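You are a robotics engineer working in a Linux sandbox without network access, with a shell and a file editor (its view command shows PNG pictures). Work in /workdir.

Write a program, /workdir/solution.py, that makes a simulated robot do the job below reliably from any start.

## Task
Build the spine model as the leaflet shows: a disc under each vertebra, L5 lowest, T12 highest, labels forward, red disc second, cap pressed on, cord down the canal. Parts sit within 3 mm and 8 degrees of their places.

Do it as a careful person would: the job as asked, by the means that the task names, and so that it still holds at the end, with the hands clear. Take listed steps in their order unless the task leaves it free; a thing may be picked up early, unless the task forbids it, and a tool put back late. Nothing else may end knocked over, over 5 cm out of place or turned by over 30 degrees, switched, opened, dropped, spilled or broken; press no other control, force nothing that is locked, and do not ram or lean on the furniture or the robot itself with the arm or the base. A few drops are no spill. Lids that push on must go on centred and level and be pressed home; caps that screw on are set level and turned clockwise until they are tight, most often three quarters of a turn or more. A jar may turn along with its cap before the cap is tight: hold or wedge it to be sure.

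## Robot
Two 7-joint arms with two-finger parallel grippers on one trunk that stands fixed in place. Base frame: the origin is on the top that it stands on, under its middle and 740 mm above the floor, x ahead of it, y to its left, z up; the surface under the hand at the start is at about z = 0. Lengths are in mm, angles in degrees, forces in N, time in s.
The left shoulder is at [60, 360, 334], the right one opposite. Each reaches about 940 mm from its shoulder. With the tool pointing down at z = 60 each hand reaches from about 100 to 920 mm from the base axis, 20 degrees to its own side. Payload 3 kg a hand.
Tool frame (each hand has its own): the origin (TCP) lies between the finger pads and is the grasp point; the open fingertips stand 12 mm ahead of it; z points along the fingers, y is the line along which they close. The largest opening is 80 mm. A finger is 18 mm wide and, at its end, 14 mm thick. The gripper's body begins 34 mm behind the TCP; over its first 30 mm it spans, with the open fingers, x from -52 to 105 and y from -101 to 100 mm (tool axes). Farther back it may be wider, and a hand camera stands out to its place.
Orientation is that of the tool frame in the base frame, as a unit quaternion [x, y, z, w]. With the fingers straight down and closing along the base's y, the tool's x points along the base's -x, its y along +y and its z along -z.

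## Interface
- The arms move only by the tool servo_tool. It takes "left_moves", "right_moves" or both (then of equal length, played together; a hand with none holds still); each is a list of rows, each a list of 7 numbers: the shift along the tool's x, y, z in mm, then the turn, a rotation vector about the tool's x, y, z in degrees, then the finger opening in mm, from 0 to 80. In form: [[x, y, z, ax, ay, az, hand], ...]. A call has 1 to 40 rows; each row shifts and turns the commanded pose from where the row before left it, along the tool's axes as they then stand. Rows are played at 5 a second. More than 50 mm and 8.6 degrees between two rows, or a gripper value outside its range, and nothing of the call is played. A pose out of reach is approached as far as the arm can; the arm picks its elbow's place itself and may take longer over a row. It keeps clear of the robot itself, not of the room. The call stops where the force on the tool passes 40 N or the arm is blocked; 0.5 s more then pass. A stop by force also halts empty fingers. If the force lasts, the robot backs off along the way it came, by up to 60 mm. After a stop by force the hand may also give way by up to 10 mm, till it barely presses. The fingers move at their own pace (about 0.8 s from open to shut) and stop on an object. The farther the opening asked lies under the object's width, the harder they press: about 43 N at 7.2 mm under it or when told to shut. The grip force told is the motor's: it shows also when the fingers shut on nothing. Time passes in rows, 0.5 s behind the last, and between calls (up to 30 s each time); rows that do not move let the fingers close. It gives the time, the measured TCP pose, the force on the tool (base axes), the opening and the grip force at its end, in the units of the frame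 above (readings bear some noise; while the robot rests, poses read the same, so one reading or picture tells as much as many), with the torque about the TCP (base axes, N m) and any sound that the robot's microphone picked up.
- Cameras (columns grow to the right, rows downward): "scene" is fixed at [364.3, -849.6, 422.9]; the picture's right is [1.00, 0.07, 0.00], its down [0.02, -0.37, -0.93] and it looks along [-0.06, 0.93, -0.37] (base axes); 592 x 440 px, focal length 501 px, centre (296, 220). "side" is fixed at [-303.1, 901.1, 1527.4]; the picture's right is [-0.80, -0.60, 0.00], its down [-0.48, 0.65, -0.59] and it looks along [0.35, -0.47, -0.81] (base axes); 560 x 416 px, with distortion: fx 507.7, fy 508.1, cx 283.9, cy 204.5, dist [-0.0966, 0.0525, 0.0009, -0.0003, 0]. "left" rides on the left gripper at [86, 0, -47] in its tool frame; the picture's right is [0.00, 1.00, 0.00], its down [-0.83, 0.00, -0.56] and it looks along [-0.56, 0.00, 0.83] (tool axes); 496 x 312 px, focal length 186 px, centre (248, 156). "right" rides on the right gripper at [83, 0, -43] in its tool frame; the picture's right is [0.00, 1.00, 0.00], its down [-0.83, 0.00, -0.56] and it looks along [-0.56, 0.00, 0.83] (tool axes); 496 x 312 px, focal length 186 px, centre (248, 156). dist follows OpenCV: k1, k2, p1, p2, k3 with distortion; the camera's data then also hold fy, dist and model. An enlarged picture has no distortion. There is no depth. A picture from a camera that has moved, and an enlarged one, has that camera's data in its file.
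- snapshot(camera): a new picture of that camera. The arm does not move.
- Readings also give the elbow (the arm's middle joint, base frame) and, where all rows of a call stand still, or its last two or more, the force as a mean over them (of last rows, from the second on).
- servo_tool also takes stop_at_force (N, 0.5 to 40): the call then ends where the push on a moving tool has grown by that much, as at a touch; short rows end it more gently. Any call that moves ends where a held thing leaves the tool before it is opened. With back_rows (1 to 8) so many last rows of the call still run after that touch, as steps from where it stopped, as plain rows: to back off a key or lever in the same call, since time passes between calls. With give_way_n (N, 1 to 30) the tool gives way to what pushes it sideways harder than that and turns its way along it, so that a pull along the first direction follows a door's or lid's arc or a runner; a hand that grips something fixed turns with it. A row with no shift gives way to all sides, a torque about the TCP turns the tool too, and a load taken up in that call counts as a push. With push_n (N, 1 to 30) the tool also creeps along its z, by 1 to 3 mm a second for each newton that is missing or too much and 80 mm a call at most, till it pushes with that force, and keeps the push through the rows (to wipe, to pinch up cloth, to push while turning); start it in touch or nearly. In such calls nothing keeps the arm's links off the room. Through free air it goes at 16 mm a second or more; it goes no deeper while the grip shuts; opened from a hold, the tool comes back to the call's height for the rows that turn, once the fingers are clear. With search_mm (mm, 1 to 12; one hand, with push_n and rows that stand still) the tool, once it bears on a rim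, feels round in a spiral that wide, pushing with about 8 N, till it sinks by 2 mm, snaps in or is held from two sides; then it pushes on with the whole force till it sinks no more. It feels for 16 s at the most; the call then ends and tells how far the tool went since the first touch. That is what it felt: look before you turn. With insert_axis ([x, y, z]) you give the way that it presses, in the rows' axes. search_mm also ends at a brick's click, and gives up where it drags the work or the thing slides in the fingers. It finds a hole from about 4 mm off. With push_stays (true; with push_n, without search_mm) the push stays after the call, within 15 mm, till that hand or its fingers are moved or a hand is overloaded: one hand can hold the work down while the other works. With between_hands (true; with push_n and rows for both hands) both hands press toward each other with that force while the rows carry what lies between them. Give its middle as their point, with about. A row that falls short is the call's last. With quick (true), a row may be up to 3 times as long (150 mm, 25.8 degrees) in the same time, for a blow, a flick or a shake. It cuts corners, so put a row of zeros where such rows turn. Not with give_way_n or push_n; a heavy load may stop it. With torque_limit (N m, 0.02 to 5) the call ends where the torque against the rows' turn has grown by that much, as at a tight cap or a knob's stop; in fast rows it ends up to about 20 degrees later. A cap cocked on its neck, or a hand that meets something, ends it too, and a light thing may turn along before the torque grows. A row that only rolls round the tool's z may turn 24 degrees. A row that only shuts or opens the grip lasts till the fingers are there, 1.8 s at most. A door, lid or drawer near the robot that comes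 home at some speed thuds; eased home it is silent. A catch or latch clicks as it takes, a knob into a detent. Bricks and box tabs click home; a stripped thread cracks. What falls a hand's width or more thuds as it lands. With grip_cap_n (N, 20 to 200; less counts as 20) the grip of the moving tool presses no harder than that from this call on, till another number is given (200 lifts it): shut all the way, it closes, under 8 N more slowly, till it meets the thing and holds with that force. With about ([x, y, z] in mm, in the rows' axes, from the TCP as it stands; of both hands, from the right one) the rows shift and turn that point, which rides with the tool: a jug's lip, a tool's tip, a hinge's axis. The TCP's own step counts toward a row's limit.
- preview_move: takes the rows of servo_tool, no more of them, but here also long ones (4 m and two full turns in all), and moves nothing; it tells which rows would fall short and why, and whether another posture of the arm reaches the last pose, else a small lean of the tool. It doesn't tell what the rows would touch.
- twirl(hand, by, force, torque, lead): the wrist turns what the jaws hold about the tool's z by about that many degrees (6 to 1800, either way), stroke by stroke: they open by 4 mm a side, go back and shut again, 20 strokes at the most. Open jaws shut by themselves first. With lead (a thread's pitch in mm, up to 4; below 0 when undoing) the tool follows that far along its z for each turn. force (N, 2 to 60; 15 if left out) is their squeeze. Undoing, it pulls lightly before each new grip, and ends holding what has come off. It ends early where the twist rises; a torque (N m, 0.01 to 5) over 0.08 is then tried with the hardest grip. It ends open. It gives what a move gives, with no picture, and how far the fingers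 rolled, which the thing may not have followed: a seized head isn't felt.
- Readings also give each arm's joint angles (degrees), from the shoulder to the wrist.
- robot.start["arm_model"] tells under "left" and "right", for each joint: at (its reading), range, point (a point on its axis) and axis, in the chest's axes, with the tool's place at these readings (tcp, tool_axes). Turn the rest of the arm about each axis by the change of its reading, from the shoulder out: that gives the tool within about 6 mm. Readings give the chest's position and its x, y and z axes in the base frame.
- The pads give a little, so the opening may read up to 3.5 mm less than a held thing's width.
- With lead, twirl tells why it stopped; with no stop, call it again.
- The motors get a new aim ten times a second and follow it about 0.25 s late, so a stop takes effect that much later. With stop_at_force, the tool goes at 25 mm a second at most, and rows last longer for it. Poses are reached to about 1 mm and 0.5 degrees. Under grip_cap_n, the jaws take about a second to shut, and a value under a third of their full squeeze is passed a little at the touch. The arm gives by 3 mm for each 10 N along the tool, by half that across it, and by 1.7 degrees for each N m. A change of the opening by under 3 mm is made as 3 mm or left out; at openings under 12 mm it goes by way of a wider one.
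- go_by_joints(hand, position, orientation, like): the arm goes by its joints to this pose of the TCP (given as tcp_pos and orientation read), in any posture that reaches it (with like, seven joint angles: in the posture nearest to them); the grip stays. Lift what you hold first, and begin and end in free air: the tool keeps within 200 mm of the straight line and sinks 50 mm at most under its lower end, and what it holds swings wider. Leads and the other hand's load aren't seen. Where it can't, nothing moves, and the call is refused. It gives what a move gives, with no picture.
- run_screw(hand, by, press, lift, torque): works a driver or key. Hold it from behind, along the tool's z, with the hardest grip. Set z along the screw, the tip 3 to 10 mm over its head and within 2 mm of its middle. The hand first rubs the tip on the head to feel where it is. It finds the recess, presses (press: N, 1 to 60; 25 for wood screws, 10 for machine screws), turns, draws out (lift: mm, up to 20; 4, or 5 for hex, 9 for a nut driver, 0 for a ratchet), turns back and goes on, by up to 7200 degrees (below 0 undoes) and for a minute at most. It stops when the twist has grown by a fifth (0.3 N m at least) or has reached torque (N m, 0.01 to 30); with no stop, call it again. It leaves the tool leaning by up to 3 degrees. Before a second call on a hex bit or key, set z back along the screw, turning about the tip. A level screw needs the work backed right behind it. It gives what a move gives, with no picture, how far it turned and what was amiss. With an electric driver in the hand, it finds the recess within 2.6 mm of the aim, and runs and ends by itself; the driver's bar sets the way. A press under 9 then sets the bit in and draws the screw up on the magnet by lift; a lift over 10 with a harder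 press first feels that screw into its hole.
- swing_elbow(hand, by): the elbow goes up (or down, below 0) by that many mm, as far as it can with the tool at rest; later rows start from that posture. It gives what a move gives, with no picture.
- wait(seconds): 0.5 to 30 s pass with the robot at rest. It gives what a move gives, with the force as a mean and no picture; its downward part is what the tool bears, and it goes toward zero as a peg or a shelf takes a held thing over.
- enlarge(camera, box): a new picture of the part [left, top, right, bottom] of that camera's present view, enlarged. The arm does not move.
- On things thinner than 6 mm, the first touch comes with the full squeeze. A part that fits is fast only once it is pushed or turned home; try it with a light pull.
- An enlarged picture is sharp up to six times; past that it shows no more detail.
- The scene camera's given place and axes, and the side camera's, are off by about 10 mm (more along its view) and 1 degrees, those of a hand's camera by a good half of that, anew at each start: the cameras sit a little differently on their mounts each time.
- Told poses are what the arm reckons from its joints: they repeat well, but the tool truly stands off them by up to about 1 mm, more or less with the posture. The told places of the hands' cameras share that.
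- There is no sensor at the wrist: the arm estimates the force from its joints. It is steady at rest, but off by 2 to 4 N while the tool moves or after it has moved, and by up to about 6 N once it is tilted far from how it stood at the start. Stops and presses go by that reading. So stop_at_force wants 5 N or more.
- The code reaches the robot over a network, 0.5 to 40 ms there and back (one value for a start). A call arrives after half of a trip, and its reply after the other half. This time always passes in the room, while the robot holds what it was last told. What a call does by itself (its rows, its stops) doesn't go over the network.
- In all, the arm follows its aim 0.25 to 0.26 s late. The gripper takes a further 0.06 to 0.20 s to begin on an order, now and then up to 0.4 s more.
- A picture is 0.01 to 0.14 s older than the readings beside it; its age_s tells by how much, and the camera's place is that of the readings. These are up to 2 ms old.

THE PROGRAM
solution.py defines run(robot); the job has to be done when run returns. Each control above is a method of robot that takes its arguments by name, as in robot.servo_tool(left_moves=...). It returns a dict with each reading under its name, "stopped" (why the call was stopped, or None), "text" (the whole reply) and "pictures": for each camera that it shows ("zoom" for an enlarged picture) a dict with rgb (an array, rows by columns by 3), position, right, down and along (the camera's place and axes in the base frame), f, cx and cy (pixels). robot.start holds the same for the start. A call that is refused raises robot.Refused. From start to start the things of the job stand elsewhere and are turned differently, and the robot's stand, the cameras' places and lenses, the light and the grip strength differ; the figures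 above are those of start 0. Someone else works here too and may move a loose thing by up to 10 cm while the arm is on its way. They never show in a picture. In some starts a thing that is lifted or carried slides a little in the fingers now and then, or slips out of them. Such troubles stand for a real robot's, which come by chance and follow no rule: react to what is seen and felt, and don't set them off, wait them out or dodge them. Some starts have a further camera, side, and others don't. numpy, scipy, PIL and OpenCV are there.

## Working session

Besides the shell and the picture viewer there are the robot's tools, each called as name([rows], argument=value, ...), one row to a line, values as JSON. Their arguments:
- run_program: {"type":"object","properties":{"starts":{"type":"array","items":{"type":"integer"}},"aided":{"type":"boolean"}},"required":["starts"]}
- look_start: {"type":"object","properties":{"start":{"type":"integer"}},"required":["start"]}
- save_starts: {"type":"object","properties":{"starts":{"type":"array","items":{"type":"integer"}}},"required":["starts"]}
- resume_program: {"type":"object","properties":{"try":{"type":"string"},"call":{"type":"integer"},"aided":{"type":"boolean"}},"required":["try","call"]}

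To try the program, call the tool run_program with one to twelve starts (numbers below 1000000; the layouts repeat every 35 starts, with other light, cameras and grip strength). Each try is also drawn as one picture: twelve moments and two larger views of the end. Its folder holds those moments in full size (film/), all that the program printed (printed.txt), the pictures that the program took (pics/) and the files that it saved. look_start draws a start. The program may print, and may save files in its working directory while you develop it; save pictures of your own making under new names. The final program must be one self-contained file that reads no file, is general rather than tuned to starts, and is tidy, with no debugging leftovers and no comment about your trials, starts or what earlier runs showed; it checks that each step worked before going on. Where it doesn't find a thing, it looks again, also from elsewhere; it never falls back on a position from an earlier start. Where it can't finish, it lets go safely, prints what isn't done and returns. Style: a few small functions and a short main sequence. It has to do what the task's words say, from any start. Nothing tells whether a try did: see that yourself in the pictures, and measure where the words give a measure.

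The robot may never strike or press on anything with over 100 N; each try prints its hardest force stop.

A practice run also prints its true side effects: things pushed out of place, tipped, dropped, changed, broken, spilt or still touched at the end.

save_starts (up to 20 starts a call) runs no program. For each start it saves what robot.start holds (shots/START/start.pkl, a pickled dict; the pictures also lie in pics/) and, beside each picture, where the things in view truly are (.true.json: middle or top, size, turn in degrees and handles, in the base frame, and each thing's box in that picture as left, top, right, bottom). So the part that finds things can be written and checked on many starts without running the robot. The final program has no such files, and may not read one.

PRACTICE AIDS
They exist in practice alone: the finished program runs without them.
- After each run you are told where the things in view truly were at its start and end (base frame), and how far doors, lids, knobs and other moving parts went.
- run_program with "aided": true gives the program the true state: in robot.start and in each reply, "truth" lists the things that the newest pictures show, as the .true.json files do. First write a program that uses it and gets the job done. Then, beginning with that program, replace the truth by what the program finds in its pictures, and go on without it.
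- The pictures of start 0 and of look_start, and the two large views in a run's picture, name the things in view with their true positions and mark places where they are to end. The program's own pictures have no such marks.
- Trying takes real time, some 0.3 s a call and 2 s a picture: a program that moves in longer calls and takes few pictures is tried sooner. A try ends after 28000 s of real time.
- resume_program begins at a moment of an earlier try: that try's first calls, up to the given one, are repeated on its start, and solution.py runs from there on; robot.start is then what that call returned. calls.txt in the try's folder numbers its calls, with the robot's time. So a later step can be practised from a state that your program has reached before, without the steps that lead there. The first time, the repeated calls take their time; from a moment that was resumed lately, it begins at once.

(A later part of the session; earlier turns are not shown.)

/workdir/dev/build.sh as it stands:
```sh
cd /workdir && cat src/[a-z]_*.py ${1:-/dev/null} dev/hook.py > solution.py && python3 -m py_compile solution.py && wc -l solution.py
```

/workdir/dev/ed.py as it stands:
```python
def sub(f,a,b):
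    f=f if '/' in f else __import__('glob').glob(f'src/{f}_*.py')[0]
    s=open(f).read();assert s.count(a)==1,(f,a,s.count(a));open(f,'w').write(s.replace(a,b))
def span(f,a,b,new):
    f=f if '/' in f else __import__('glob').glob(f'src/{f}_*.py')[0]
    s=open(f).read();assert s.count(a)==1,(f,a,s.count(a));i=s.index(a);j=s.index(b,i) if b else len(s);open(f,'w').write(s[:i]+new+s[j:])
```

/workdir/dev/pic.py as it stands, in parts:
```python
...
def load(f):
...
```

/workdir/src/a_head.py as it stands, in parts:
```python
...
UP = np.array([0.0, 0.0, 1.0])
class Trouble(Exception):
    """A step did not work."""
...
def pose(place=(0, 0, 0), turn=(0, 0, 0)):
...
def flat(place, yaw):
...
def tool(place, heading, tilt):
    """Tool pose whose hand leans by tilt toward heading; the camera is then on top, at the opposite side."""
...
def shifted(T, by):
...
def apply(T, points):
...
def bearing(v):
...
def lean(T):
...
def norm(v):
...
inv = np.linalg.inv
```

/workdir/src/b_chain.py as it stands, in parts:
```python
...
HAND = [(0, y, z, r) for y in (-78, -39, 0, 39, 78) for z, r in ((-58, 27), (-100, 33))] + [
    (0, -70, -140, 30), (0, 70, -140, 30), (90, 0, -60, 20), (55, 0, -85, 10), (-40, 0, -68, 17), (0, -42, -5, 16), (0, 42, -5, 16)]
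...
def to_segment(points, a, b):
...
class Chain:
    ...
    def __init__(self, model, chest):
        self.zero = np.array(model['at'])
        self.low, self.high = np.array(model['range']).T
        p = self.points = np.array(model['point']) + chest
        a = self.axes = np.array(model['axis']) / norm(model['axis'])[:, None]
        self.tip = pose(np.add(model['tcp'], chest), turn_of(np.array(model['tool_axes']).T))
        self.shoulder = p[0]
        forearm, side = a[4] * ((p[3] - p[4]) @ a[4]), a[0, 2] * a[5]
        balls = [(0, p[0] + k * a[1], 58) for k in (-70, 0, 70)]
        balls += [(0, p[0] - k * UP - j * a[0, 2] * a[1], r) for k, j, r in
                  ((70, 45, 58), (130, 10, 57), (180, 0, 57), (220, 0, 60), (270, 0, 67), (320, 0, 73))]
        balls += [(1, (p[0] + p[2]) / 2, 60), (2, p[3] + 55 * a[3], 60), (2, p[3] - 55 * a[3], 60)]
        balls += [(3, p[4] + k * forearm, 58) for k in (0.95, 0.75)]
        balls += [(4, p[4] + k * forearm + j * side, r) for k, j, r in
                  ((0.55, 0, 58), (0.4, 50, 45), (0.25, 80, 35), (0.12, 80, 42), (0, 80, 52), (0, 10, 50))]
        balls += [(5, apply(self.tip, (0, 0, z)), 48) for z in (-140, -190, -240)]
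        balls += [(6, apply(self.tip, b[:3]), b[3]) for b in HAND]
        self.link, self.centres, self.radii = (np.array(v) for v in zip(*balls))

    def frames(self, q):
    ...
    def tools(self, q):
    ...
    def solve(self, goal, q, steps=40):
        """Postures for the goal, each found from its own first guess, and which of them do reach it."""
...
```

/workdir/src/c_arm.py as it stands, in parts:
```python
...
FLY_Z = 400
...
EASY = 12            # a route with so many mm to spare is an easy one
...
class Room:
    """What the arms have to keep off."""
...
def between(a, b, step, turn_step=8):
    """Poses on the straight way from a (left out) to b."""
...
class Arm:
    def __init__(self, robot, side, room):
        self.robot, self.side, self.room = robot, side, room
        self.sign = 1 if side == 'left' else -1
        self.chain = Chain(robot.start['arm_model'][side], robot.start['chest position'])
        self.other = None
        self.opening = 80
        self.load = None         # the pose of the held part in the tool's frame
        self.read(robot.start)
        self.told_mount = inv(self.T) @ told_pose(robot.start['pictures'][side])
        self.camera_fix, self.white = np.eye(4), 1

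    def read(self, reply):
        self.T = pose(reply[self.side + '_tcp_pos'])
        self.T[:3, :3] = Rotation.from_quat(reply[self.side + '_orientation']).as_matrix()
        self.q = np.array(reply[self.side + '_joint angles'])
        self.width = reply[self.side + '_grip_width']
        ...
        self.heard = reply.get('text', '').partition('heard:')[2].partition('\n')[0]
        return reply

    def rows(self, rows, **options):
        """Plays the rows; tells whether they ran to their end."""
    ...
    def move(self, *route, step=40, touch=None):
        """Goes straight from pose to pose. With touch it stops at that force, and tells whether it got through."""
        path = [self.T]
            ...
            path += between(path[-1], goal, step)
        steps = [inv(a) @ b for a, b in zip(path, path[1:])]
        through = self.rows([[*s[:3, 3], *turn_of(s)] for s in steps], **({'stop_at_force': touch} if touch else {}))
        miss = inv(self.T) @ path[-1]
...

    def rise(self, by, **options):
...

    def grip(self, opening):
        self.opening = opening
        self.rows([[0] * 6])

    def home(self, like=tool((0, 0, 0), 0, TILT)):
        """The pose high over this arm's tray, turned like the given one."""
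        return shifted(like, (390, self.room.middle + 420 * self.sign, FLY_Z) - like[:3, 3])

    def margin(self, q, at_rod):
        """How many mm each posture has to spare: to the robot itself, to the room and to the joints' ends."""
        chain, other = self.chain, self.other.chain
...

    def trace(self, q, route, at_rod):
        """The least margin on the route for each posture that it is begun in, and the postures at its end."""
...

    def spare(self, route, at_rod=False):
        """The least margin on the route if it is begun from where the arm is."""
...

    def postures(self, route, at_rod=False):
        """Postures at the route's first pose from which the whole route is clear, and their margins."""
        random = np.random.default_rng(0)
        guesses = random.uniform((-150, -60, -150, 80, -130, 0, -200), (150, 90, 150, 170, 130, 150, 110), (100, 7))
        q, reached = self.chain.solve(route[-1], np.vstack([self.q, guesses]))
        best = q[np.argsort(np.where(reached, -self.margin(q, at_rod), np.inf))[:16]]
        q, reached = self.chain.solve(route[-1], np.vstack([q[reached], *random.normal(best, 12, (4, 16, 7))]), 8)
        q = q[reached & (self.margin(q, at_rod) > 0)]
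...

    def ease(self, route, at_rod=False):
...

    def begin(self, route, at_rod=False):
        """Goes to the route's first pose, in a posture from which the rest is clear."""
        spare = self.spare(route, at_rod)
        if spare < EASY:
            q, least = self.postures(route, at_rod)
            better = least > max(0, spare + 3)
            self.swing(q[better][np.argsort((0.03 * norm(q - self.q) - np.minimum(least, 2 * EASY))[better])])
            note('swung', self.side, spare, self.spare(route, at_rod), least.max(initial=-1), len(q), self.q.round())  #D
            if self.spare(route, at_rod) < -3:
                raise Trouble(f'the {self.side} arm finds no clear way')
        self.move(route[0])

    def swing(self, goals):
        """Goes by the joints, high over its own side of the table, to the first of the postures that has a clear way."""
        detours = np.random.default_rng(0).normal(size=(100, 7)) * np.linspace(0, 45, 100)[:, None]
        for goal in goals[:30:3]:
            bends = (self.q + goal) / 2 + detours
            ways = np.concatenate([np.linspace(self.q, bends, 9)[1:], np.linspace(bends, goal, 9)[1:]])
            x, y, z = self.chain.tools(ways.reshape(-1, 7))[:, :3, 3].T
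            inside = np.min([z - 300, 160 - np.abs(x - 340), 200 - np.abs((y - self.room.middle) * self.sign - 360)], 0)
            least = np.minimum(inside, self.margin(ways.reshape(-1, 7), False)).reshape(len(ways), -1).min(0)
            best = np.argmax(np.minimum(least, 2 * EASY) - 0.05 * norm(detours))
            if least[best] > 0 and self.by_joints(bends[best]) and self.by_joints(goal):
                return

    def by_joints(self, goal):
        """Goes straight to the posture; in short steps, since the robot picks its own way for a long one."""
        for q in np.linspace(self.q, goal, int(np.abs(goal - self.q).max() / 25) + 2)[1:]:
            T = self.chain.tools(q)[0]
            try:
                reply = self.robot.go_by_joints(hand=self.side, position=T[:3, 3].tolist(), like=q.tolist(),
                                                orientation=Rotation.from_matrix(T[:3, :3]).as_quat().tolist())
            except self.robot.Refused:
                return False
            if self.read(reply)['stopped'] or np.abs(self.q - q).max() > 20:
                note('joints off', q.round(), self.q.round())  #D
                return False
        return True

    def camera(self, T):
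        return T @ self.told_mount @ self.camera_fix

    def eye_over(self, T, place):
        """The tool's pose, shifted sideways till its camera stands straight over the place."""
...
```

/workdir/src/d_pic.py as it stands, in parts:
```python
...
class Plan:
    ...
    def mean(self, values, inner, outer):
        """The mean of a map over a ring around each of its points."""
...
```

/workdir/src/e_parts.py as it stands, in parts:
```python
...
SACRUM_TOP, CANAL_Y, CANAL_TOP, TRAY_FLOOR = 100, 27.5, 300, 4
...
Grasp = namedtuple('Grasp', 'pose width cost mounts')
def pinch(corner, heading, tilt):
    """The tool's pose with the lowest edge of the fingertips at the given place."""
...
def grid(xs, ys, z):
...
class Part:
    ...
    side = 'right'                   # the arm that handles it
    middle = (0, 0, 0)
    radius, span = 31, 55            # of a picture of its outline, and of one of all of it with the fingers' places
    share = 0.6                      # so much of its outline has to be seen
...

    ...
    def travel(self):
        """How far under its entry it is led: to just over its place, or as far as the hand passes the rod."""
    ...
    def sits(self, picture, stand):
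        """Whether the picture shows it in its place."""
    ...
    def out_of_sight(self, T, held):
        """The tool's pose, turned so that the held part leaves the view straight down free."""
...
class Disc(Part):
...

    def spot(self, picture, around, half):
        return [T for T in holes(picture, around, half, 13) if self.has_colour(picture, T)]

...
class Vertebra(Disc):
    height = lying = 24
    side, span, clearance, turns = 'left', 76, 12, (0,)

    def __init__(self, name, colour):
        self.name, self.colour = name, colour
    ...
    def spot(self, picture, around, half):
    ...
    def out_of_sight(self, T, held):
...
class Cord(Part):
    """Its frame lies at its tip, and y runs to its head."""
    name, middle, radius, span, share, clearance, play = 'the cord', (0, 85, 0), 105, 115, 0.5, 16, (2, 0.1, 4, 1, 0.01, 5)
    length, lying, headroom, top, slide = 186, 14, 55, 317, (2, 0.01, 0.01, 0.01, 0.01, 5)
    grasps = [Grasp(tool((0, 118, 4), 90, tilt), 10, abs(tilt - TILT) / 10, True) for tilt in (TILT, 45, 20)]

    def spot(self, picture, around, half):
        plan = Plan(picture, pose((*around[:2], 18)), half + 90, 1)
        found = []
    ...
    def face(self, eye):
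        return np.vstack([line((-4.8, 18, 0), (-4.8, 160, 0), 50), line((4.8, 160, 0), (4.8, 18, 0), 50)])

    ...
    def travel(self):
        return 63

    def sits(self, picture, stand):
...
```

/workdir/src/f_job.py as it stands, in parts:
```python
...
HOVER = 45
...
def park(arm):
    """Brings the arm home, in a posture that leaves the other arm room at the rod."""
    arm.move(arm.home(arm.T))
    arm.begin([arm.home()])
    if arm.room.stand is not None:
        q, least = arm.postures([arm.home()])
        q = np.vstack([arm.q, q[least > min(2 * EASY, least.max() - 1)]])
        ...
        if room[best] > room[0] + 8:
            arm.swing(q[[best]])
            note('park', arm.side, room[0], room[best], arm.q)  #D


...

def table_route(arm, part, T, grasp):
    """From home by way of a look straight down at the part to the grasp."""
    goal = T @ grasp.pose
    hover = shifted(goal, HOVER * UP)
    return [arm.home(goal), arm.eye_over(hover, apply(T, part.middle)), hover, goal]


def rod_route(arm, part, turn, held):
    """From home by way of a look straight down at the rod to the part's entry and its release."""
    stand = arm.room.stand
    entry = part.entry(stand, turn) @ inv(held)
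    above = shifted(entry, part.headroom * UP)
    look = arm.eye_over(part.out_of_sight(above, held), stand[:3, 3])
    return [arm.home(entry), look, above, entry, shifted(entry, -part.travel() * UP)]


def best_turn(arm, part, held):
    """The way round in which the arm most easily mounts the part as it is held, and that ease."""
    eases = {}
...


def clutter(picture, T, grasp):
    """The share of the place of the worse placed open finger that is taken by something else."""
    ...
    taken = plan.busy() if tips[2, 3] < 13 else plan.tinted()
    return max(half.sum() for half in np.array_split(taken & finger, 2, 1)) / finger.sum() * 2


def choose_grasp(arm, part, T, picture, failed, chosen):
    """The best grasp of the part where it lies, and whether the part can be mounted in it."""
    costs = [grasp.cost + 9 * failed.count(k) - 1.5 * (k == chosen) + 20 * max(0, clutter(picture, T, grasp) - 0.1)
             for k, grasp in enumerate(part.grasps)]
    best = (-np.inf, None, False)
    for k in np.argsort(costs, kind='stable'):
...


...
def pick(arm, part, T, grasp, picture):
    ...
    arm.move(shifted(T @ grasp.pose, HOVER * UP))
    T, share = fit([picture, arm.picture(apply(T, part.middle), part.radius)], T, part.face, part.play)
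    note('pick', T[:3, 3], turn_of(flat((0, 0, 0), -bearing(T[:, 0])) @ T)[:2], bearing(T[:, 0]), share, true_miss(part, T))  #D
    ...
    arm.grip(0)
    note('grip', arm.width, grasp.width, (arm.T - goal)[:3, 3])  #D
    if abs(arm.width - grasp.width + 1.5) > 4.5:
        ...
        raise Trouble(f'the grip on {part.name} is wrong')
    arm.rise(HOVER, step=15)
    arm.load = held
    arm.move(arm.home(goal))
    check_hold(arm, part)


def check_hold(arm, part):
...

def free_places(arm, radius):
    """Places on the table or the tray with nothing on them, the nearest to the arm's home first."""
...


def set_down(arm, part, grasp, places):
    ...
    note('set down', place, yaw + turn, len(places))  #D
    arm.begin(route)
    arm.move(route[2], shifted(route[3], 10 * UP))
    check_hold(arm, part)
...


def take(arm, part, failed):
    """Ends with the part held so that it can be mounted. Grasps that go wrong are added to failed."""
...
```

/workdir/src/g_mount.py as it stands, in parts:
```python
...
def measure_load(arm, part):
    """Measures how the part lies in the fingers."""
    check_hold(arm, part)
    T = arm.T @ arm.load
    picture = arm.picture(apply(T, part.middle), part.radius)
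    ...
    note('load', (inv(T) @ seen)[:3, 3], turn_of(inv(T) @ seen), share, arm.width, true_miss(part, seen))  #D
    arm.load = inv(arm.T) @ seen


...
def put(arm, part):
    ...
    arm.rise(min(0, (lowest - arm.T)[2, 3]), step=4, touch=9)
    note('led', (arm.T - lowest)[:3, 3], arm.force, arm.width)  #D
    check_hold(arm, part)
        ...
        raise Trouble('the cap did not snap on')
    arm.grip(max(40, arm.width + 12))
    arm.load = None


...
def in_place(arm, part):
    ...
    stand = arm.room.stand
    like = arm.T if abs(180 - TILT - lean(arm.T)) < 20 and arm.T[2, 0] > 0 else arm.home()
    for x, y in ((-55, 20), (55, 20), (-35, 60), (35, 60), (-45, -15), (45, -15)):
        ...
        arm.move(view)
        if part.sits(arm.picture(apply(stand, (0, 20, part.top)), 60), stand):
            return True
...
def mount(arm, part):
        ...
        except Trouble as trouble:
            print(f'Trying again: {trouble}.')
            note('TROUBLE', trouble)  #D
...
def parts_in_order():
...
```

```bash
cd /workdir && cat > dev/lg.sh <<'EOF'
# lg run from to
awk -v a=$2 -v b=$3 '{n=substr($1,2)+0} n>=a && n<=b' runs/$1/log.txt | grep -v 'None heard: thud' | sed 's/  */ /g; s/\[ /[/g' | cut -c1-${4:-160}
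EOF
sh dev/lg.sh 018_start1 325 362; echo; sh dev/lg.sh 018_start2 60 100; sh dev/lg.sh 018_start2 492 535 220;sh dev/lg.sh 018_start2 575 590; echo; sh dev/lg.sh 018_start5 100 232
```

```text
[326 400s] lined up [0.38 0.23 5.56] [-0.42 -0.02 -0. ]
[327 402s] entered [-0.42 -0.77 -9.64] [2.1 -0.1 0.5] 31.6
[328 406s] led [-0.42 -0.37 -1.54] [2.5 -4. 2.5] 31.6
[332 410s] seat [-0.35 0.35 4.44] 0.59 True
[334 416s] == L2
[338 417s] grasp L2 [221.43 334.22 27.09] -83.82 (4.0, 1.0, 0.0) 1.0 y58 h90 t34
[342 422s] grasp L2 [222.14 334.58 27.95] -84.4 (5.5, 1.0, 0.0) -0.5 y58 h90 t34
[344 424s] pick [222.11 334.69 27.28] [-1.18 0.19] -84.07 0.92 TRUE[0.4 -0.4 1.8] yaw0 tilt0
[346 429s] grip 7.4 9 [-0.2 0.02 -0.32]
[348 433s] set down [340. 76.06 2. ] 6.08 27
[352 444s] swung left -1.04 -inf 9.48 18 [-60. -29. 19. 136. 35. 95. 47.]
[352 444s] TROUBLE the left arm finds no clear way
[355 450s] AGAIN
[359 455s] stand [186.8 60.43] 68.21
[361 459s] swung left -inf -inf -1.0 0 [-44. -16. 26. 123. -5. 104. -21.]
[361 459s] TROUBLE the left arm finds no clear way

[64 62s] calibrated left 10 [0.71 6.54 -10.6 0.77 0.15 -0.07] [333.3 341.84 27.82] [-0.5 -0.93 0.99] 0.16
[67 66s] == a blue disc
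[71 66s] grasp a blue disc [214.13 -297.51 13.35] 174.79 (11.8, 27.0, 1.0) 0.0 y0 h180 t34
[76 75s] swung right -inf -3.92 11.82 13 [-84. -46. 61. 124. 20. 114. -35.]
[76 75s] TROUBLE the right arm finds no clear way
[81 80s] park right 103.83 190.0 [-38.1 -20.8 30.3 125.5 3.4 106.2 -12.5]
[81 80s] AGAIN
[85 84s] stand [193.65 32.84] -80.1
[91 88s] grasp a blue disc [232.76 -206.18 12.87] 86.01 (7.9, 12.0, 1.0) 4.07 y-1 h-112 t34
[94 96s] swung right 11.61 21.22 23.69 65 [-72. -32. 51. 125. 21. 112. -6.]
[97 99s] grasp a blue disc [233.42 -205.54 15.58] 84.83 (12.0, 9.0, 1.0) 0.0 y-1 h-90 t34
[494 564s] grasp L1 [333.99 441.81 26.98] -94.87 (13.5, 0.0, 1.0) -1.5 y0 h90 t34
[496 565s] pick [333.97 442.02 28.44] [-0.11 0.39] -94.2 0.55 TRUE[0.2 -0.4 0.1] yaw0 tilt0
[498 570s] grip 41.3 41.64 [0.23 0.48 0.29]
[500 573s] ! servo_tool stopped in row 7 (left hand): the held thing left the tool; the commanded pose is now the measured one heard: thud
[500 573s] short [34.71 3.34 -80. ] [-0.04 0.25 -0.12] [-37. -18. 25. 137. -3. 91. -19.] [374.2 448.3 314.2]
[500 573s] TROUBLE the left arm did not get where it was sent
[503 576s] AGAIN
[509 582s] stand [192.76 32.49] -79.9
[513 590s] TROUBLE L1 slipped out of the fingers
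[516 592s] seat [-0.19 0.99 1.19] 0.15 False
[518 593s] seat [0.22 0.37 -8.28] 0.27 False
[520 594s] seat [-0.1 0.11 -8.33] 0.15 False
[522 595s] seat [0.47 0.19 -5.44] 0.21 False
[524 596s] seat [-0.28 0.1 -14.6 ] 0.29 False
[526 598s] seat [0.93 0.5 -15.25] 0.41 False
[528 603s] AGAIN
[532 607s] stand [192.35 31.97] -79.9
[576 660s] == a blue disc
[583 660s] grasp a blue disc [214.08 -297.42 13.4 ] 174.25 (11.7, 27.0, 1.0) 0.0 y0 h180 t34
[588 667s] swung right -3.0 -4.76 11.74 11 [-84. -46. 61. 124. 20. 114. -35.]
[588 667s] TROUBLE the right arm finds no clear way

[102 107s] seat [-0.23 -0.31 -2.25] 0.59 True
[104 112s] == L5
[108 112s] grasp L5 [336.86 350.15 27.96] -85.18 (5.0, 0.0, 0.0) 0.0 y0 h90 t34
[112 119s] grasp L5 [337.09 350.21 27.57] -84.51 (6.5, 0.0, 0.0) -1.5 y0 h90 t34
[114 122s] pick [337.12 350.24 27.86] [-1.07 0.13] -84.65 0.83 TRUE[0.7 -0.4 1.1] yaw-0 tilt0
[116 127s] grip 50.8 51.0 [0.18 0.16 0.24]
[118 131s] set down [370. 87.86 2. ] 5.39 17
[118 131s] swung left 8.3 8.3 8.3 30 [-8. -14. -9. 122. -9. 106. -11.]
[121 143s] ! servo_tool stopped in row 10 (left hand): the force on the tool changed by as much as was asked; the commanded pose now lies on the row's line, as 
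[127 151s] grasp L5 [369.35 90.08 27.37] 4.68 (12.0, 8.0, 1.0) 0.0 y0 h-90 t34
[131 158s] joints off [-58. 1. 45. 118. -47. 127. -21.] [-37. 1. 25. 119. -47. 126. -21.]
[138 168s] swung left 0.89 17.21 17.21 73 [-106. 74. 134. 143. -71. 126. -49.]
[141 172s] grasp L5 [370.18 87.06 25.25] 4.84 (13.5, 8.0, 1.0) -1.5 y0 h-90 t34
[143 174s] pick [370.18 87.26 24.36] [1.36 0.63] 4.93 0.77 TRUE[-0.9 -0.8 -0.5] yaw0 tilt0
[145 180s] grip 50.8 51.0 [0.62 0.14 -0.19]
[153 191s] rod [207.64 66.53] 29.33 [-0.01 -0.73 323.69] -0.01 1.0
[155 192s] load [1.09 -0.19 -0.57] [1.18 0.49 1.33] 0.68 50.8 TRUE[-0.8 -0.1 0.3] yaw-1 tilt0
[160 196s] lined up [0.17 0.12 4.94] [0.25 0.25 0.43]
[161 199s] entered [0.07 0.52 -10.66] [1.1 -0.2 -2.4] 50.8
[162 202s] led [0.47 0.12 0.94] [1.7 -0.9 -1.8] 50.8
[166 206s] seat [0.26 0.25 0.45] 0.63 True
[168 212s] == the red disc
[172 213s] grasp the red disc [302.88 -194.57 13.7 ] 85.43 (12.0, 18.0, 1.0) 0.0 y0 h-0 t34
[176 221s] grasp the red disc [303.64 -194.17 13.88] 85.23 (13.5, 18.0, 1.0) -1.5 y0 h-0 t34
[178 223s] pick [303.62 -194.2 13.95] [-0.74 -0.29] 84.89 0.86 TRUE[-0.9 0.6 0.1] yaw0 tilt0
[180 228s] grip 31.7 33.0 [-0.13 0.36 -0.37]
[188 238s] rod [207.3 66.32] 29.2 [0.36 0.46 323.77] -0.0 1.0
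[190 239s] load [-0.03 -0.61 0.09] [0.65 -0.12 -0. ] 0.72 31.7 TRUE[-0.8 0.5 0.1] yaw-1 tilt0
[195 243s] lined up [-0.37 0.08 4.28] [0.13 0.2 0.08]
[196 246s] entered [-0.27 -0.12 -10.42] [0.5 1.2 2.5] 31.7
[197 249s] led [0.13 -0.42 -0.12] [1.1 0.2 1.3] 31.7
[201 253s] seat [-0.6 0.51 0.25] 0.64 True
[203 258s] == L4
[207 258s] grasp L4 [251.96 485.34 28.02] -3.44 (5.0, 0.0, 0.0) 0.0 y0 h90 t34
[212 268s] swung left -6.26 13.49 35.02 72 [-102. -40. 50. 129. 43. 112. 23.]
[215 271s] grasp L4 [251.75 485.78 28. ] -3.43 (6.5, 0.0, 0.0) -1.5 y0 h90 t34
[217 274s] pick [251.74 485.9 28.77] [-0.71 -0.19] -3.69 0.85 TRUE[0.6 -0.2 1.1] yaw-0 tilt1
[219 279s] grip 48.5 48.66 [0.16 -0.6 0.31]
[221 282s] TROUBLE there is no free place to turn L4 on
[226 321s] park left 89.17 190.0 [-44.7 -16. 25.3 122.7 -5.8 103.5 -22.1]
[226 321s] AGAIN
[230 325s] stand [207.3 66.42] 29.28
[232 330s] swung left -inf -inf -1.0 0 [-45. -16. 25. 123. -6. 104. -22.]
[232 330s] TROUBLE the left arm finds no clear way
```

```bash
cd /workdir && sh dev/lg.sh 018_start6 295 313; sh dev/lg.sh 018_start6 535 560; sh dev/lg.sh 018_start6 640 832
```

```text
[296 353s] seat [-0.13 -0.08 0.95] 0.66 True
[298 360s] == a blue disc
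[302 360s] grasp a blue disc [242.52 -348.09 13.02] 96.93 (10.4, 9.0, 1.0) 1.59 y-1 h-90 t34
[307 368s] swung right 7.32 16.66 16.55 40 [78. 34. -115. 120. 4. 97. -55.]
[310 371s] grasp a blue disc [250.44 -362.08 14.39] 95.59 (13.5, 9.0, 1.0) -1.5 y-1 h-90 t34
[312 373s] pick [250.42 -362.05 14.65] [0.19 -0.35] 95.75 0.48 TRUE[11. -61. -0.5] yaw0 tilt0
[312 373s] TROUBLE the fingers did not get down to a blue disc
[538 648s] grasp T12 [270.49 13.97 28. ] 26.94 (-3.2, 6.0, 0.0) 2.0 y0 h90 t0
[549 667s] swung left -inf 5.78 5.76 1 [57. -47. -31. 144. -22. 80. -205.]
[552 670s] TROUBLE T12 is no longer where it was
[643 787s] stand [209.23 -147.48] 158.73
[649 792s] grasp T12 [270.57 14.03 27.99] 27.43 (-3.7, 6.0, 0.0) 2.0 y0 h90 t0
[660 810s] swung left -inf 5.35 5.33 2 [54. -46. -30. 144. -21. 79. -206.]
[663 813s] grasp T12 [270.61 14.28 27.9 ] 28.12 (-3.1, 6.0, 0.0) 0.5 y0 h90 t0
[665 820s] pick [270.68 14.34 28.1 ] [-1.56 1.21] 28.38 0.73 TRUE[0.3 0.6 1.1] yaw-0 tilt0
[667 825s] grip 38.9 39.3 [0.52 0.26 -0.33]
[669 829s] set down [340. 122.91 2. ] -1.62 39
[678 842s] REFUSED go_by_joints it found no way there; nothing moved
[683 849s] swung left -12.58 25.31 23.54 4 [144. 53. -141. 143. 30. 84. 75.]
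[686 854s] ! servo_tool stopped in row 9 (left hand): the force on the tool changed by as much as was asked; the commanded pose now lies on the row's line, as f
[692 863s] swung left 5.47 57.61 77.83 128 [144. 22. -138. 124. 15. 108. -1.]
[696 864s] grasp T12 [340.15 122.71 27.19] -2.0 (12.0, 0.0, 1.0) 0.0 y0 h90 t34
[701 871s] swung left 9.24 23.15 22.75 67 [133. 50. -147. 146. 54. 98. 59.]
[704 874s] grasp T12 [340.17 123.26 27.69] -2.16 (13.5, 0.0, 1.0) -1.5 y0 h90 t34
[706 876s] pick [340.46 123.32 28.3 ] [-2.15 1.2 ] -0.94 0.73 TRUE[0.3 0.5 1.2] yaw-1 tilt0
[708 882s] grip 38.9 39.3 [0.84 0.08 0.12]
[714 893s] ! go_by_joints stopped (left hand): the arm was blocked; the commanded pose is now the measured one
[714 893s] joints off [101. -26. -109. 118. 9. 125. -5.] [103. -14. -112. 124. 16. 121. 3.]
[718 898s] swung left -inf 32.68 32.68 86 [93. -53. -41. 141. -55. 109. -46.]
[723 903s] rod [209.07 -148.03] 158.77 [-0.09 0.71 321.87] 0.03 0.98
[725 904s] load [1.03 1.32 -1.34] [-1.27 -0.14 0.25] 0.59 38.9 TRUE[0.2 -0.3 1.4] yaw-0 tilt0
[730 908s] lined up [-0.41 -0.14 4.97] [0.07 0.03 0.29]
[731 910s] entered [-0.31 -0.24 -10.53] [-0.2 -0.4 2.9] 38.9
[732 912s] led [-0.51 -0.44 0.57] [-0.3 -2.1 2.5] 38.9
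[736 916s] seat [-0.23 0.6 -1.09] 0.74 True
[738 923s] == the cap
[742 924s] grasp the cap [282.25 -536.66 25.81] 13.27 (12.0, 0.0, 1.0) 0.0 y0 h-0 t34
[746 930s] grasp the cap [282.32 -536.22 24.35] 0.0 (13.5, 0.0, 1.0) -1.5 y0 h-0 t34
[748 932s] pick [282.45 -536.33 25.42] [-0.03 -0.76] 0.0 0.83 TRUE[-0.6 0.3 2.6] yaw-88 tilt0
[750 937s] grip 26.1 27 [-0.7 -0.87 -0.14]
[757 944s] rod [209. -148.65] 158.74 [-0.13 1.26 321.96] 0.01 0.71
[759 946s] load [0.67 -1.02 -0.04] [-0.01 -0.1 -0. ] 0.72 26.1 TRUE[-1.5 -0.2 3. ] yaw-88 tilt0
[764 949s] lined up [-0.21 0.01 4.91] [0.31 0.01 0.06]
[765 952s] ! servo_tool stopped in row 10 (right hand): the force on the tool changed by as much as was asked; the commanded pose now lies on the row's line, as
[765 952s] entered [0.39 0.01 -6.89] [-0.2 1.5 0.2] 26.1
[766 953s] led [0.49 0.11 0.01] [-0.6 0.8 1.3] 26.1
[767 953s] press [-0.2 0.1 -0.5] [4.2 -0.2 2.3]
[768 954s] press [-0.5 0. -0.9] [4.3 -0.5 2.9]
[769 955s] press [-0.6 0.2 -2.8] [3.5 -0.8 3.1]
[770 956s] press [-0.7 0.2 -3.8] [2.9 -1.1 2.7]
[771 956s] press [-0.5 0.2 -4.8] [3.4 -0.6 4.4]
[772 957s] press [-0.9 0.3 -4.8] [4.3 0.6 6.4]
[773 958s] press [-0.9 0.3 -4.9] [4.6 0. 8.7]
[774 958s] press [-0.5 0.1 -5. ] [4.7 -0.8 11.3]
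[775 959s] press [-0.8 0.4 -5.1] [4. -1.9 14. ]
[776 960s] ! servo_tool None heard: snap
[776 960s] press [-0.5 0.3 -5.9] [5.7 -6.4 18.1]
[777 961s] press [-0.3 0.2 -6. ] [5.9 -6.2 20.3]
[782 966s] seat [0.48 -0.4 -3.33] 0.74 True
[784 969s] == the cord
[788 970s] grasp the cord [390.05 -337.68 18.45] -177.63 (12.0, 0.0, 1.0) 0.0 y118 h90 t34
[792 979s] grasp the cord [390.65 -336.99 19.14] -177.64 (12.3, 0.0, 1.0) -0.31 y118 h90 t34
[794 981s] pick [390.58 -336.97 21.19] [1.14 -0. ] -177.6 0.83 TRUE[0.4 -1. -5. ] yaw-0 tilt90
[796 986s] grip 8.6 10 [-0.32 0.06 -0.04]
[808 1004s] swung right -inf 23.08 28.98 49 [100. -85. -63. 104. -52. 170. -153.]
[811 1008s] load [0.05 0. -0. ] [-0. -0. 0.39] 0.47 8.6 TRUE[0.5 -0.2 -5.4] yaw75 tilt1
[814 1010s] lined up [-0.03 -0.19 5.48] [-0.1 -0.11 -0.04]
[815 1013s] entered [-0.53 -0.19 -8.62] [1.9 0.5 2.2] 8.6
[816 1016s] led [0.17 -0.39 -0.02] [1.7 -0.5 2.1] 8.6
[827 1032s] swung right -inf 77.48 77.79 109 [48. -24. -64. 116. -27. 110. -8.]
[830 1035s] seat [-0.01 0.42 -0.47] 0.74
[832 1038s] DONE
[832 1038s] cpu 102.58
```

```bash
cd /workdir && python3 - <<'EOF'
exec(open('dev/ed.py').read())
sub('b','''        balls += [(6, apply(self.tip, b[:3]), b[3]) for b in HAND]
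        self.link, self.centres, self.radii = (np.array(v) for v in zip(*balls))
''','''        self.bare = balls
        self.carry([])

    def carry(self, load):
        """Sets the balls, in the tool's frame, that ride with the hand."""
        balls = self.bare + [(6, apply(self.tip, b[:3]), b[3]) for b in HAND + load]
        self.link, self.centres, self.radii = (np.array(v) for v in zip(*balls))
''')
sub('c',"        self.load = None         # the pose of the held part in the tool's frame\n","        self.part = self.load = None         # the held part, and its pose in the tool's frame\n")
sub('c','''        return reply

    def rows''','''        if self.part and (self.width < 3 or 'left the tool' in (reply['stopped'] or '')):
            name = self.part.name
            self.room.seen[name] = self.T[:3, 3] * (1, 1, 0)
            self.hold(None)
            raise Trouble(f'{name} slipped out of the fingers')
        return reply

    def hold(self, part, load=None):
        self.part, self.load = part, load
        self.chain.carry([(*apply(load, ball[:3]), ball[3]) for ball in part.balls] if part else [])

    def rows''')
span('c','    def grip(','    def margin(','''    def grip(self, opening):
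        self.hold(None)
        self.opening = min(80, opening)
        self.rows([[0] * 6])

    def home(self):
        """The pose high over this arm's tray."""
        return tool((390, self.room.middle + 420 * self.sign, FLY_Z), 0, TILT)

''')
span('c','    def spare(','    def postures(','''    def spare(self, route, at_rod=False, via=()):
        """The least margin on the route and on the straight way to it from where the arm is."""
        there, q = self.trace(self.q[None], [self.T, *via, route[0]], False)
        return min(there, self.trace(q, route, at_rod)[0])[0]

''')
span('c','    def begin(','    def camera(','''    def begin(self, route, at_rod=False):
        """Goes to the route's first pose, in a posture from which the rest is clear."""
        way = between(self.T, route[0], 40)
        arc = [shifted(way[(len(way) - 1) // 2], abs(self.T - route[0])[2, 3] / 2 * UP)]
        if self.spare(route, at_rod, arc) > EASY:
            guess = self.trace(self.q[None], [self.T, *arc, route[0]], False)[1][0]  #D
            self.move(*arc, route[0])
            if np.abs(guess - self.q).max() > 15: note('drift', (self.q - guess).round())  #D
        if self.spare(route, at_rod) > EASY:
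            return self.move(route[0])
        q, least = self.postures(route, at_rod)
        for k in np.argsort(0.04 * norm(q - self.q) - np.minimum(least, 2 * EASY))[:15:3]:
            if self.spare(route, at_rod) < min(EASY, least[k] - 5):
                self.swing(q[k])
                note('swung', self.side, self.spare(route, at_rod), least[k], len(q), self.q.round())  #D
        if self.spare(route, at_rod) < -5:
            raise Trouble(f'the {self.side} arm finds no clear way')
        return self.move(route[0])

    def judge(self, ways):
        """The least margin and the cost of each way through the joints' space."""
        q = np.linspace(ways[:, :-1], ways[:, 1:], int(np.abs(np.diff(ways[0], axis=0)).max() / 7) + 3)[1:]
        T, hand = self.chain.tools(q.reshape(-1, 7)), self.chain.link == 6
        lowest = (self.chain.balls(q.reshape(-1, 7))[:, hand, 2] - self.chain.radii[hand]).min(1)
        margins = np.minimum(self.margin(q.reshape(-1, 7), False), lowest - 30)
        astray = np.maximum(0, np.abs(T[:, :3, 3] - (330, self.room.middle, 350)) - (130, 450, 150)).sum(1)
        tipped = 1 - T[:, 2, :3] @ self.load[:3, 2] if self.part else 0
        costs = np.maximum(0, 2 * EASY - margins) ** 2 + astray + 1000 * tipped
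        length = norm(np.diff(ways, axis=1)).sum(1)
        return margins.reshape(q.shape[:3]).min((0, 2)), costs.reshape(q.shape[:3]).mean((0, 2)) + 0.3 * length

    def swing(self, goal):
        """Goes by the joints to a posture, if the way there can be bent till it is clear."""
        way, here = np.linspace(self.q, goal, 5), self.margin(self.q[None], False)[0]
        bends = np.sin(np.outer(np.arange(5), (1, 2, 3)) * np.pi / 4) * (1, 0.5, 0.3)
        for k in range(30):
            ways = way + bends @ self.random.normal(size=(30, 3, 7)) * np.linspace(0, 25, 30)[:, None, None]
            least, costs = self.judge(ways)
            way, least = ways[costs.argmin()], least[costs.argmin()]
            if k > 6 and least > min(EASY, here - 2):
                break
        note('way', k, least, here, costs.min())  #D
        if least > min(0, here - 2):
            # In short steps, since the robot picks its own way for a long one.
            all(self.step_to(q) for a, b in zip(way, way[1:]) for q in np.linspace(a, b, int(np.abs(b - a).max() / 26) + 2)[1:])

    def step_to(self, q):
        T = self.chain.tools(q)[0]
        try:
            reply = self.robot.go_by_joints(hand=self.side, position=T[:3, 3].tolist(), like=q.tolist(),
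                                            orientation=Rotation.from_matrix(T[:3, :3]).as_quat().tolist())
        except self.robot.Refused:
            return False
        stopped = self.read(reply)['stopped']
        if stopped or np.abs(self.q - q).max() > 12: note('joints off', q.round(), self.q.round(), self.margin(self.q[None], False), T[:3, 3])  #D
        return not stopped and norm(self.chain.balls(q) - self.chain.balls(self.q)).max() < 35

''')
sub('c',"        self.other = None\n","        self.other = None\n        self.random = np.random.default_rng(0)\n")
sub('c',"        random = np.random.default_rng(0)\n        guesses = random.uniform","        guesses = self.random.uniform")
sub('c',"*random.normal(best","*self.random.normal(best")
sub('c',"        steps = [inv(a) @ b for a, b in zip(path, path[1:])]\n","        steps = [inv(a) @ b for a, b in zip(path, path[1:])]\n")
# parts
sub('e',"    middle = (0, 0, 0)\n","    middle = eye = (0, 0, 0)         # its middle, and the point over which the camera stands to look at it\n    balls = [(0, 0, -8, 22)]\n")
sub('e',"    side, span, clearance, turns = 'left', 76, 12, (0,)\n","    side, span, clearance, turns = 'left', 76, 12, (0,)\n    balls = [(0, 0, -10, 25), (-25, 32, -8, 20), (25, 32, -8, 20), (0, 52, -8, 20)]\n")
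span('e',"    length, lying, headroom, top, slide","\n    def spot(",'''    length, lying, headroom, top, slide = 186, 14, 55, 317, (2, 0.01, 0.01, 0.01, 0.01, 5)
    eye, balls = (40, 85, 0), [(0, y, 0, 14) for y in range(10, 186, 24)]
    grasps = [Grasp(pinch((0, 110, -depth), 90, tilt), 10, abs(tilt - TILT) / 10 + 2 * (depth < 11), True)
              for tilt in (TILT, 45, 20) for depth in (11, 6.5)]
''')
s=open('src/e_parts.py').read().replace('4.8, 18','5, 18').replace('4.8, 160','5, 160').replace('4.8, 98','5, 90');open('src/e_parts.py','w').write(s)
sub('e',"        return 63\n","        return 55\n")
# job
sub('f',"    arm.move(arm.home(arm.T))\n    arm.begin([arm.home()])\n","    arm.begin([arm.home()])\n")
sub('f',"arm.swing(q[[best]])","arm.swing(q[best])")
span('f','def table_route(','def best_turn(','''def table_route(arm, part, T, grasp):
    """By way of a look down at the part to the grasp."""
    goal = T @ grasp.pose
    hover = shifted(goal, HOVER * UP)
    in_view = min(1, 0.5 + (180 - lean(goal)) / 50)
    return [shifted(hover, in_view * (arm.eye_over(hover, apply(T, part.eye)) - hover)[:3, 3]), hover, goal]


def rod_route(arm, part, turn, held):
    """By way of a look straight down at the rod to the part's entry and its release."""
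    stand = arm.room.stand
    entry = part.entry(stand, turn) @ inv(held)
    above = shifted(entry, part.headroom * UP)
    look = above if isinstance(part, Cord) else arm.eye_over(part.out_of_sight(above, held), stand[:3, 3])
    return [shifted(look, 30 * UP), look, above, entry, shifted(entry, -part.travel() * UP)]


''')
sub('f','''    return max(half.sum() for half in np.array_split(taken & finger, 2, 1)) / finger.sum() * 2
''','''    return max(half.sum() for half in np.array_split(taken & finger, 2, 1)) / finger.sum() * 2


def grasp_cost(picture, T, grasp):
    lowest = apply(T @ grasp.pose, grid((-9, 9), (-grasp.width / 2 - 12, grasp.width / 2 + 12), 12))[..., 2].min()
    return grasp.cost + 20 * max(0, clutter(picture, T, grasp) - 0.1) + 3 * (lowest < TRAY_FLOOR + 1) + 10 * max(0, 1 - lowest)
''')
span('f',"    costs = [grasp.cost + 9","    best = (","    costs = [grasp_cost(picture, T, grasp) + 9 * failed.count(k) - 1.5 * (k == chosen) for k, grasp in enumerate(part.grasps)]\n")
sub('f',"T, part.face, part.play)","T, part.face, part.play, (3.5, 1.5, 0.8))")
span('f',"    arm.rise(HOVER, step=15)","def free_places(",'''    arm.hold(part, held)
    arm.rise(HOVER + 10, step=15)


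''')
sub('f',"grasp.width, (arm.T - goal)[:3, 3])  #D","grasp.width, (arm.T - goal)[:3, 3], 'margin', arm.margin(arm.q[None], False))  #D")
span('f',"    arm.move(route[2], shifted(route[3]","def take(",'''    arm.move(route[1], shifted(route[2], 10 * UP))
    arm.rise(-14, step=1.5, touch=7)
    arm.grip(grasp.width + 10)
    arm.room.seen[part.name] = place
    arm.move(route[1])


''')
sub('f','''            arm.move(arm.home(arm.T))
            arm.begin(route)
            arm.move(route[1])
''','''            arm.begin(route)
''')
sub('g','''    """Measures how the part lies in the fingers."""
    check_hold(arm, part)
''','''    """Measures how the part lies in the fingers."""
''')
sub('g',"    arm.load = inv(arm.T) @ seen","    arm.hold(part, inv(arm.T) @ seen)")
sub('g',"        check_hold(arm, part)\n        locate","        locate")
sub('g',"    check_hold(arm, part)\n","")
sub('g',"    arm.grip(max(40, arm.width + 12))\n    arm.load = None\n","    arm.grip(max(40, arm.width + 12))\n")
sub('g',"(arm.T - lowest)[:3, 3], arm.force, arm.width)","(arm.T - lowest)[:3, 3], arm.force, arm.width, 'margin', arm.margin(arm.q[None], True))")
span('g',"    like = arm.T if","        if part.sits(",'''    high = arm.home() if isinstance(part, Cord) else arm.T
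    views = [arm.eye_over(high, apply(stand, (side * x, y, 0))) for x, y in ((55, 20), (35, 60), (45, -15)) for side in (-1, 1)]
    for view in sorted(views, key=lambda view: -np.clip(arm.spare([view]), 0, EASY))[:4]:
        arm.begin([view])
''')
EOF
cat > dev/fake.py <<'EOF'
exec(open('dev/lib.py').read())
import pickle
def note(*a): pass
class Fake:
    Refused=KeyError
    def __init__(s,n): s.start=pickle.load(open(f'shots/{n}/start.pkl','rb'))
def world(n):
    r=Fake(n);room=Room();L,R=Arm(r,'left',room),Arm(r,'right',room);L.other=R;R.other=L
    th={}
    for f in glob.glob(f'shots/{n}/pics/*.true.json'):
        for t in json.load(open(f))['things']: th[(t['name'],tuple(t['centre']))]=t
    th=list(th.values());st=[t for t in th if 'sacrum' in t['name']][0]
    room.stand=flat((*st['centre'][:2],0),st['yaw'])@pose((0,-10,0));room.middle=room.stand[1,3]
    vx=max(t['centre'][0] for t in th if 'vert' in t['name'])
    room.leaflet=flat((vx+80,room.middle+300,0),0)
    for A in (L,R): A.q=A.chain.solve(A.home(),[0,-18,0,125,0,106,0])[0][0];A.T=A.home()
    for A in (L,R):
        q,least=A.postures([A.home()]);q=np.vstack([A.q,q[least>min(24,least.max()-1)]])
        rm=np.minimum((to_segment(A.chain.balls(q),*apply(room.stand,[(0,0,250),(0,0,550)]))-A.chain.radii).min(1),190)
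        A.q=q[np.argmax(rm-0.05*norm(q-A.q))]
    return room,L,R,th
EOF
cat > dev/feas4.py <<'EOF'
exec(open('dev/fake.py').read())
for n in map(int,sys.argv[1:]):
    room,L,R,th=world(n);ps=parts_in_order();V,D=ps[1],ps[0]
    o=f'{n:2d} {room.stand[:2,3].round()} {bearing(room.stand[:,0]):.0f} V'
    for k in (0,4,8,12): o+=f' {L.ease(rod_route(L,V,0,inv(V.grasps[k].pose)),True):.0f}'
    o+=' D'
    for k in (0,18): o+=f' {max(R.ease(rod_route(R,D,t,inv(D.grasps[k].pose)),True) for t in D.turns):.0f}'
    o+=f' cord {best_turn(R,ps[-1],inv(Cord.grasps[0].pose))[1]:.0f} |'
    for t in th:
        if 'vert' in t['name']:
            T=flat((*t['centre'][:2],28),t['yaw'])@pose((0,-26.5,0))
            o+=' '+'/'.join(f'{min(30,L.ease(table_route(L,V,T,V.grasps[k]))):.0f}' for k in (0,4,8,12)).replace('-1','-')
    print(o,flush=True)
EOF
export OMP_NUM_THREADS=1; time (python3 dev/feas4.py $(seq 0 17) > /tmp/a & python3 dev/feas4.py $(seq 18 34) > /tmp/b; wait); cat /tmp/a /tmp/b
```

```text
 0 [301.  59.] 27 V 11 25 35 25 D 32 32 cord 21 | 24/30/-/- 18/-/-/- 24/26/-/11 9/-/-/- 22/30/-/9 7/-/-/-
 1 [186.  61.] 68 V 2 22 35 25 D 32 32 cord 39 | 25/30/-/- -/-/26/2 22/30/-/12 12/-/-/- 26/30/-/7 -/-/30/9
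 2 [194.  33.] -80 V 20 25 35 25 D 20 32 cord 37 | 24/30/-/1 17/-/-/- 24/30/-/12 12/-/-/- 23/30/-/9 18/-/-/-
 3 [228.  39.] -115 V 20 25 15 25 D 32 32 cord 44 | 24/30/-/- 18/-/-/- 22/30/-/11 9/-/-/- 25/30/-/9 17/-/-/-
 4 [264.  18.] 94 V 20 25 35 25 D 32 32 cord 19 | 24/30/-/- 15/1/-/- 24/30/-/11 10/-/-/- 23/30/-/8 18/-/-/-
 5 [207.  66.] 29 V -1 10 35 25 D 32 32 cord 60 | 23/30/-/- 30/8/-/- 23/30/-/13 10/-/-/- 22/30/-/11 12/-/-/-
 6 [ 209. -149.] 159 V -1 19 35 25 D 32 32 cord 34 | 30/30/30/30 20/-/-/- 30/30/30/30 30/19/-/25 7/10/3/8 26/30/-/3
 7 [175.  53.] -84 V 20 25 27 25 D 15 32 cord 42 | 29/30/-/- -/-/30/15 22/30/-/10 9/-/-/- 30/30/-/9 20/-/-/-
 8 [219.   9.] 4 V 20 25 35 25 D 31 32 cord 34 | 25/30/-/- 17/-/-/- 28/30/-/11 9/-/-/- 23/30/-/8 15/-/-/-
 9 [210.  67.] 115 V 20 25 35 25 D 32 32 cord 40 | 23/30/-/- 19/-/-/- 23/30/-/13 11/-/-/- 23/30/-/11 19/-/-/-
10 [208.  29.] 121 V 20 25 35 25 D 32 32 cord 28 | 28/30/-/- 20/-/-/- 30/30/-/7 7/-/-/- 23/30/-/10 16/-/-/-
11 [337.  49.] 71 V 20 25 35 25 D 32 32 cord 33 | 29/30/-/- 12/-/-/- 23/27/-/9 6/-/-/- 30/30/-/9 9/-/-/-
12 [230.  61.] 149 V 20 25 32 25 D 32 32 cord 36 | 25/30/-/- 11/1/-/- 23/30/-/10 7/-/-/- 25/30/-/6 10/-/-/-
13 [192. -24.] 162 V 15 25 35 25 D 32 32 cord 45 | 23/30/-/11 -/-/-/- 23/30/30/30 -/10/-/- 22/30/-/- 30/13/-/18
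14 [ 194. -175.] 41 V 20 25 22 25 D 15 32 cord 27 | 23/30/30/30 24/-/-/- 23/30/30/30 30/22/-/29 22/30/-/16 13/8/-/-
15 [187.  74.] 104 V 19 25 35 25 D 32 32 cord 28 | 30/30/-/- 15/-/-/- 30/30/-/8 4/-/-/- 7/10/4/9 14/-/-/-
16 [175.  36.] -157 V 20 25 -1 17 D 15 32 cord 15 | 30/30/-/- 18/-/-/- 25/18/-/- 7/-/-/- 26/30/-/8 15/-/-/-
17 [257.  77.] 166 V 20 25 21 25 D 30 32 cord 48 | 26/30/-/- 16/-/-/- 28/23/-/8 4/-/-/- 23/30/-/7 3/-/-/-
18 [182.  33.] 141 V 20 25 34 25 D 32 32 cord 23 | 26/30/-/- 19/-/-/- 7/10/5/9 13/-/-/- 25/30/-/11 24/-/-/-
19 [314.  33.] 1 V 20 25 35 25 D 32 32 cord 47 | 26/30/-/- 16/7/-/- 28/20/-/14 15/-/-/- 22/30/-/11 11/-/-/-
20 [279.  49.] -20 V 20 25 35 25 D 32 32 cord 20 | 27/30/-/- 14/-/-/- 23/30/-/- 12/-/-/- 30/30/-/8 -/-/-/-
21 [256.  49.] -36 V 20 25 35 25 D 32 32 cord 49 | 23/30/-/- -/-/30/12 23/27/-/9 5/-/-/- 23/30/-/5 6/-/-/-
22 [309.  74.] 90 V 20 25 35 25 D 32 32 cord 38 | 29/30/-/- 15/-/-/- 22/29/-/11 9/-/-/- 30/30/-/8 10/-/-/-
23 [318.  31.] 12 V 20 25 35 25 D 32 32 cord 68 | 24/30/-/- 19/-/-/- 23/30/-/13 15/-/-/- 23/30/-/11 12/-/-/-
24 [308.  39.] 62 V 20 25 35 25 D 32 32 cord 59 | 24/30/-/- 15/-/-/- 24/27/-/9 6/-/-/- 23/30/-/7 7/-/-/-
25 [256.  47.] 175 V 20 25 22 25 D 32 32 cord 27 | 25/30/-/- 16/-/-/- 22/30/-/9 6/-/-/- 26/30/-/7 17/-/-/-
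26 [192. -61.] -53 V 20 25 35 25 D 15 32 cord 55 | 28/30/-/3 0/-/-/- 22/30/22/30 12/2/-/- 30/30/-/- 30/12/-/-
27 [ 309. -171.] -106 V 20 25 35 25 D 15 32 cord 13 | 25/30/30/30 24/-/-/- 25/30/30/30 30/22/-/29 9/17/28/19 30/30/-/1
28 [ 324. -148.] -118 V 20 25 35 25 D 31 32 cord 31 | 30/30/26/30 18/-/-/- 23/30/30/30 30/24/6/26 30/30/-/7 30/24/-/-
29 [328.  40.] -29 V 20 25 35 25 D 32 32 cord 72 | 30/30/-/- 17/-/-/- 22/26/-/10 6/-/-/- 30/30/-/8 14/-/-/-
30 [246.  10.] -65 V 20 25 35 25 D 32 32 cord 16 | 23/30/-/4 6/-/-/- 22/30/8/8 12/2/-/- 23/30/-/- 7/-/-/-
31 [170. -27.] 32 V 20 25 35 25 D 24 32 cord 40 | 26/15/-/- -/-/-/- 27/30/-/8 -/-/-/- 23/12/-/- -/-/30/4
32 [299.  57.] 111 V 20 25 35 25 D 32 32 cord 52 | 28/30/-/- 13/-/-/- 22/30/-/11 11/-/-/- 28/30/14/28 -/-/1/-
33 [209. -23.] 15 V 19 25 35 25 D 22 32 cord 14 | 27/30/-/3 7/-/-/- 22/30/7/29 12/2/-/- 29/30/-/- 27/-/-/-
34 [304.  35.] -51 V 20 25 35 25 D 32 32 cord 45 | 29/30/-/- 16/-/-/- 22/27/-/11 7/-/-/- 30/30/-/8 15/-/-/-
real	1m21.936s
user	2m32.251s
sys	0m3.849s
```

```bash
cd /workdir && sed -i "s/            print(f'Trying again: {trouble}.')/            say(f'Trying again: {trouble}.')/" src/g_mount.py && echo "def say(*a): pass" >> dev/hook.py && sh dev/build.sh
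```

```text
1211 solution.py
```

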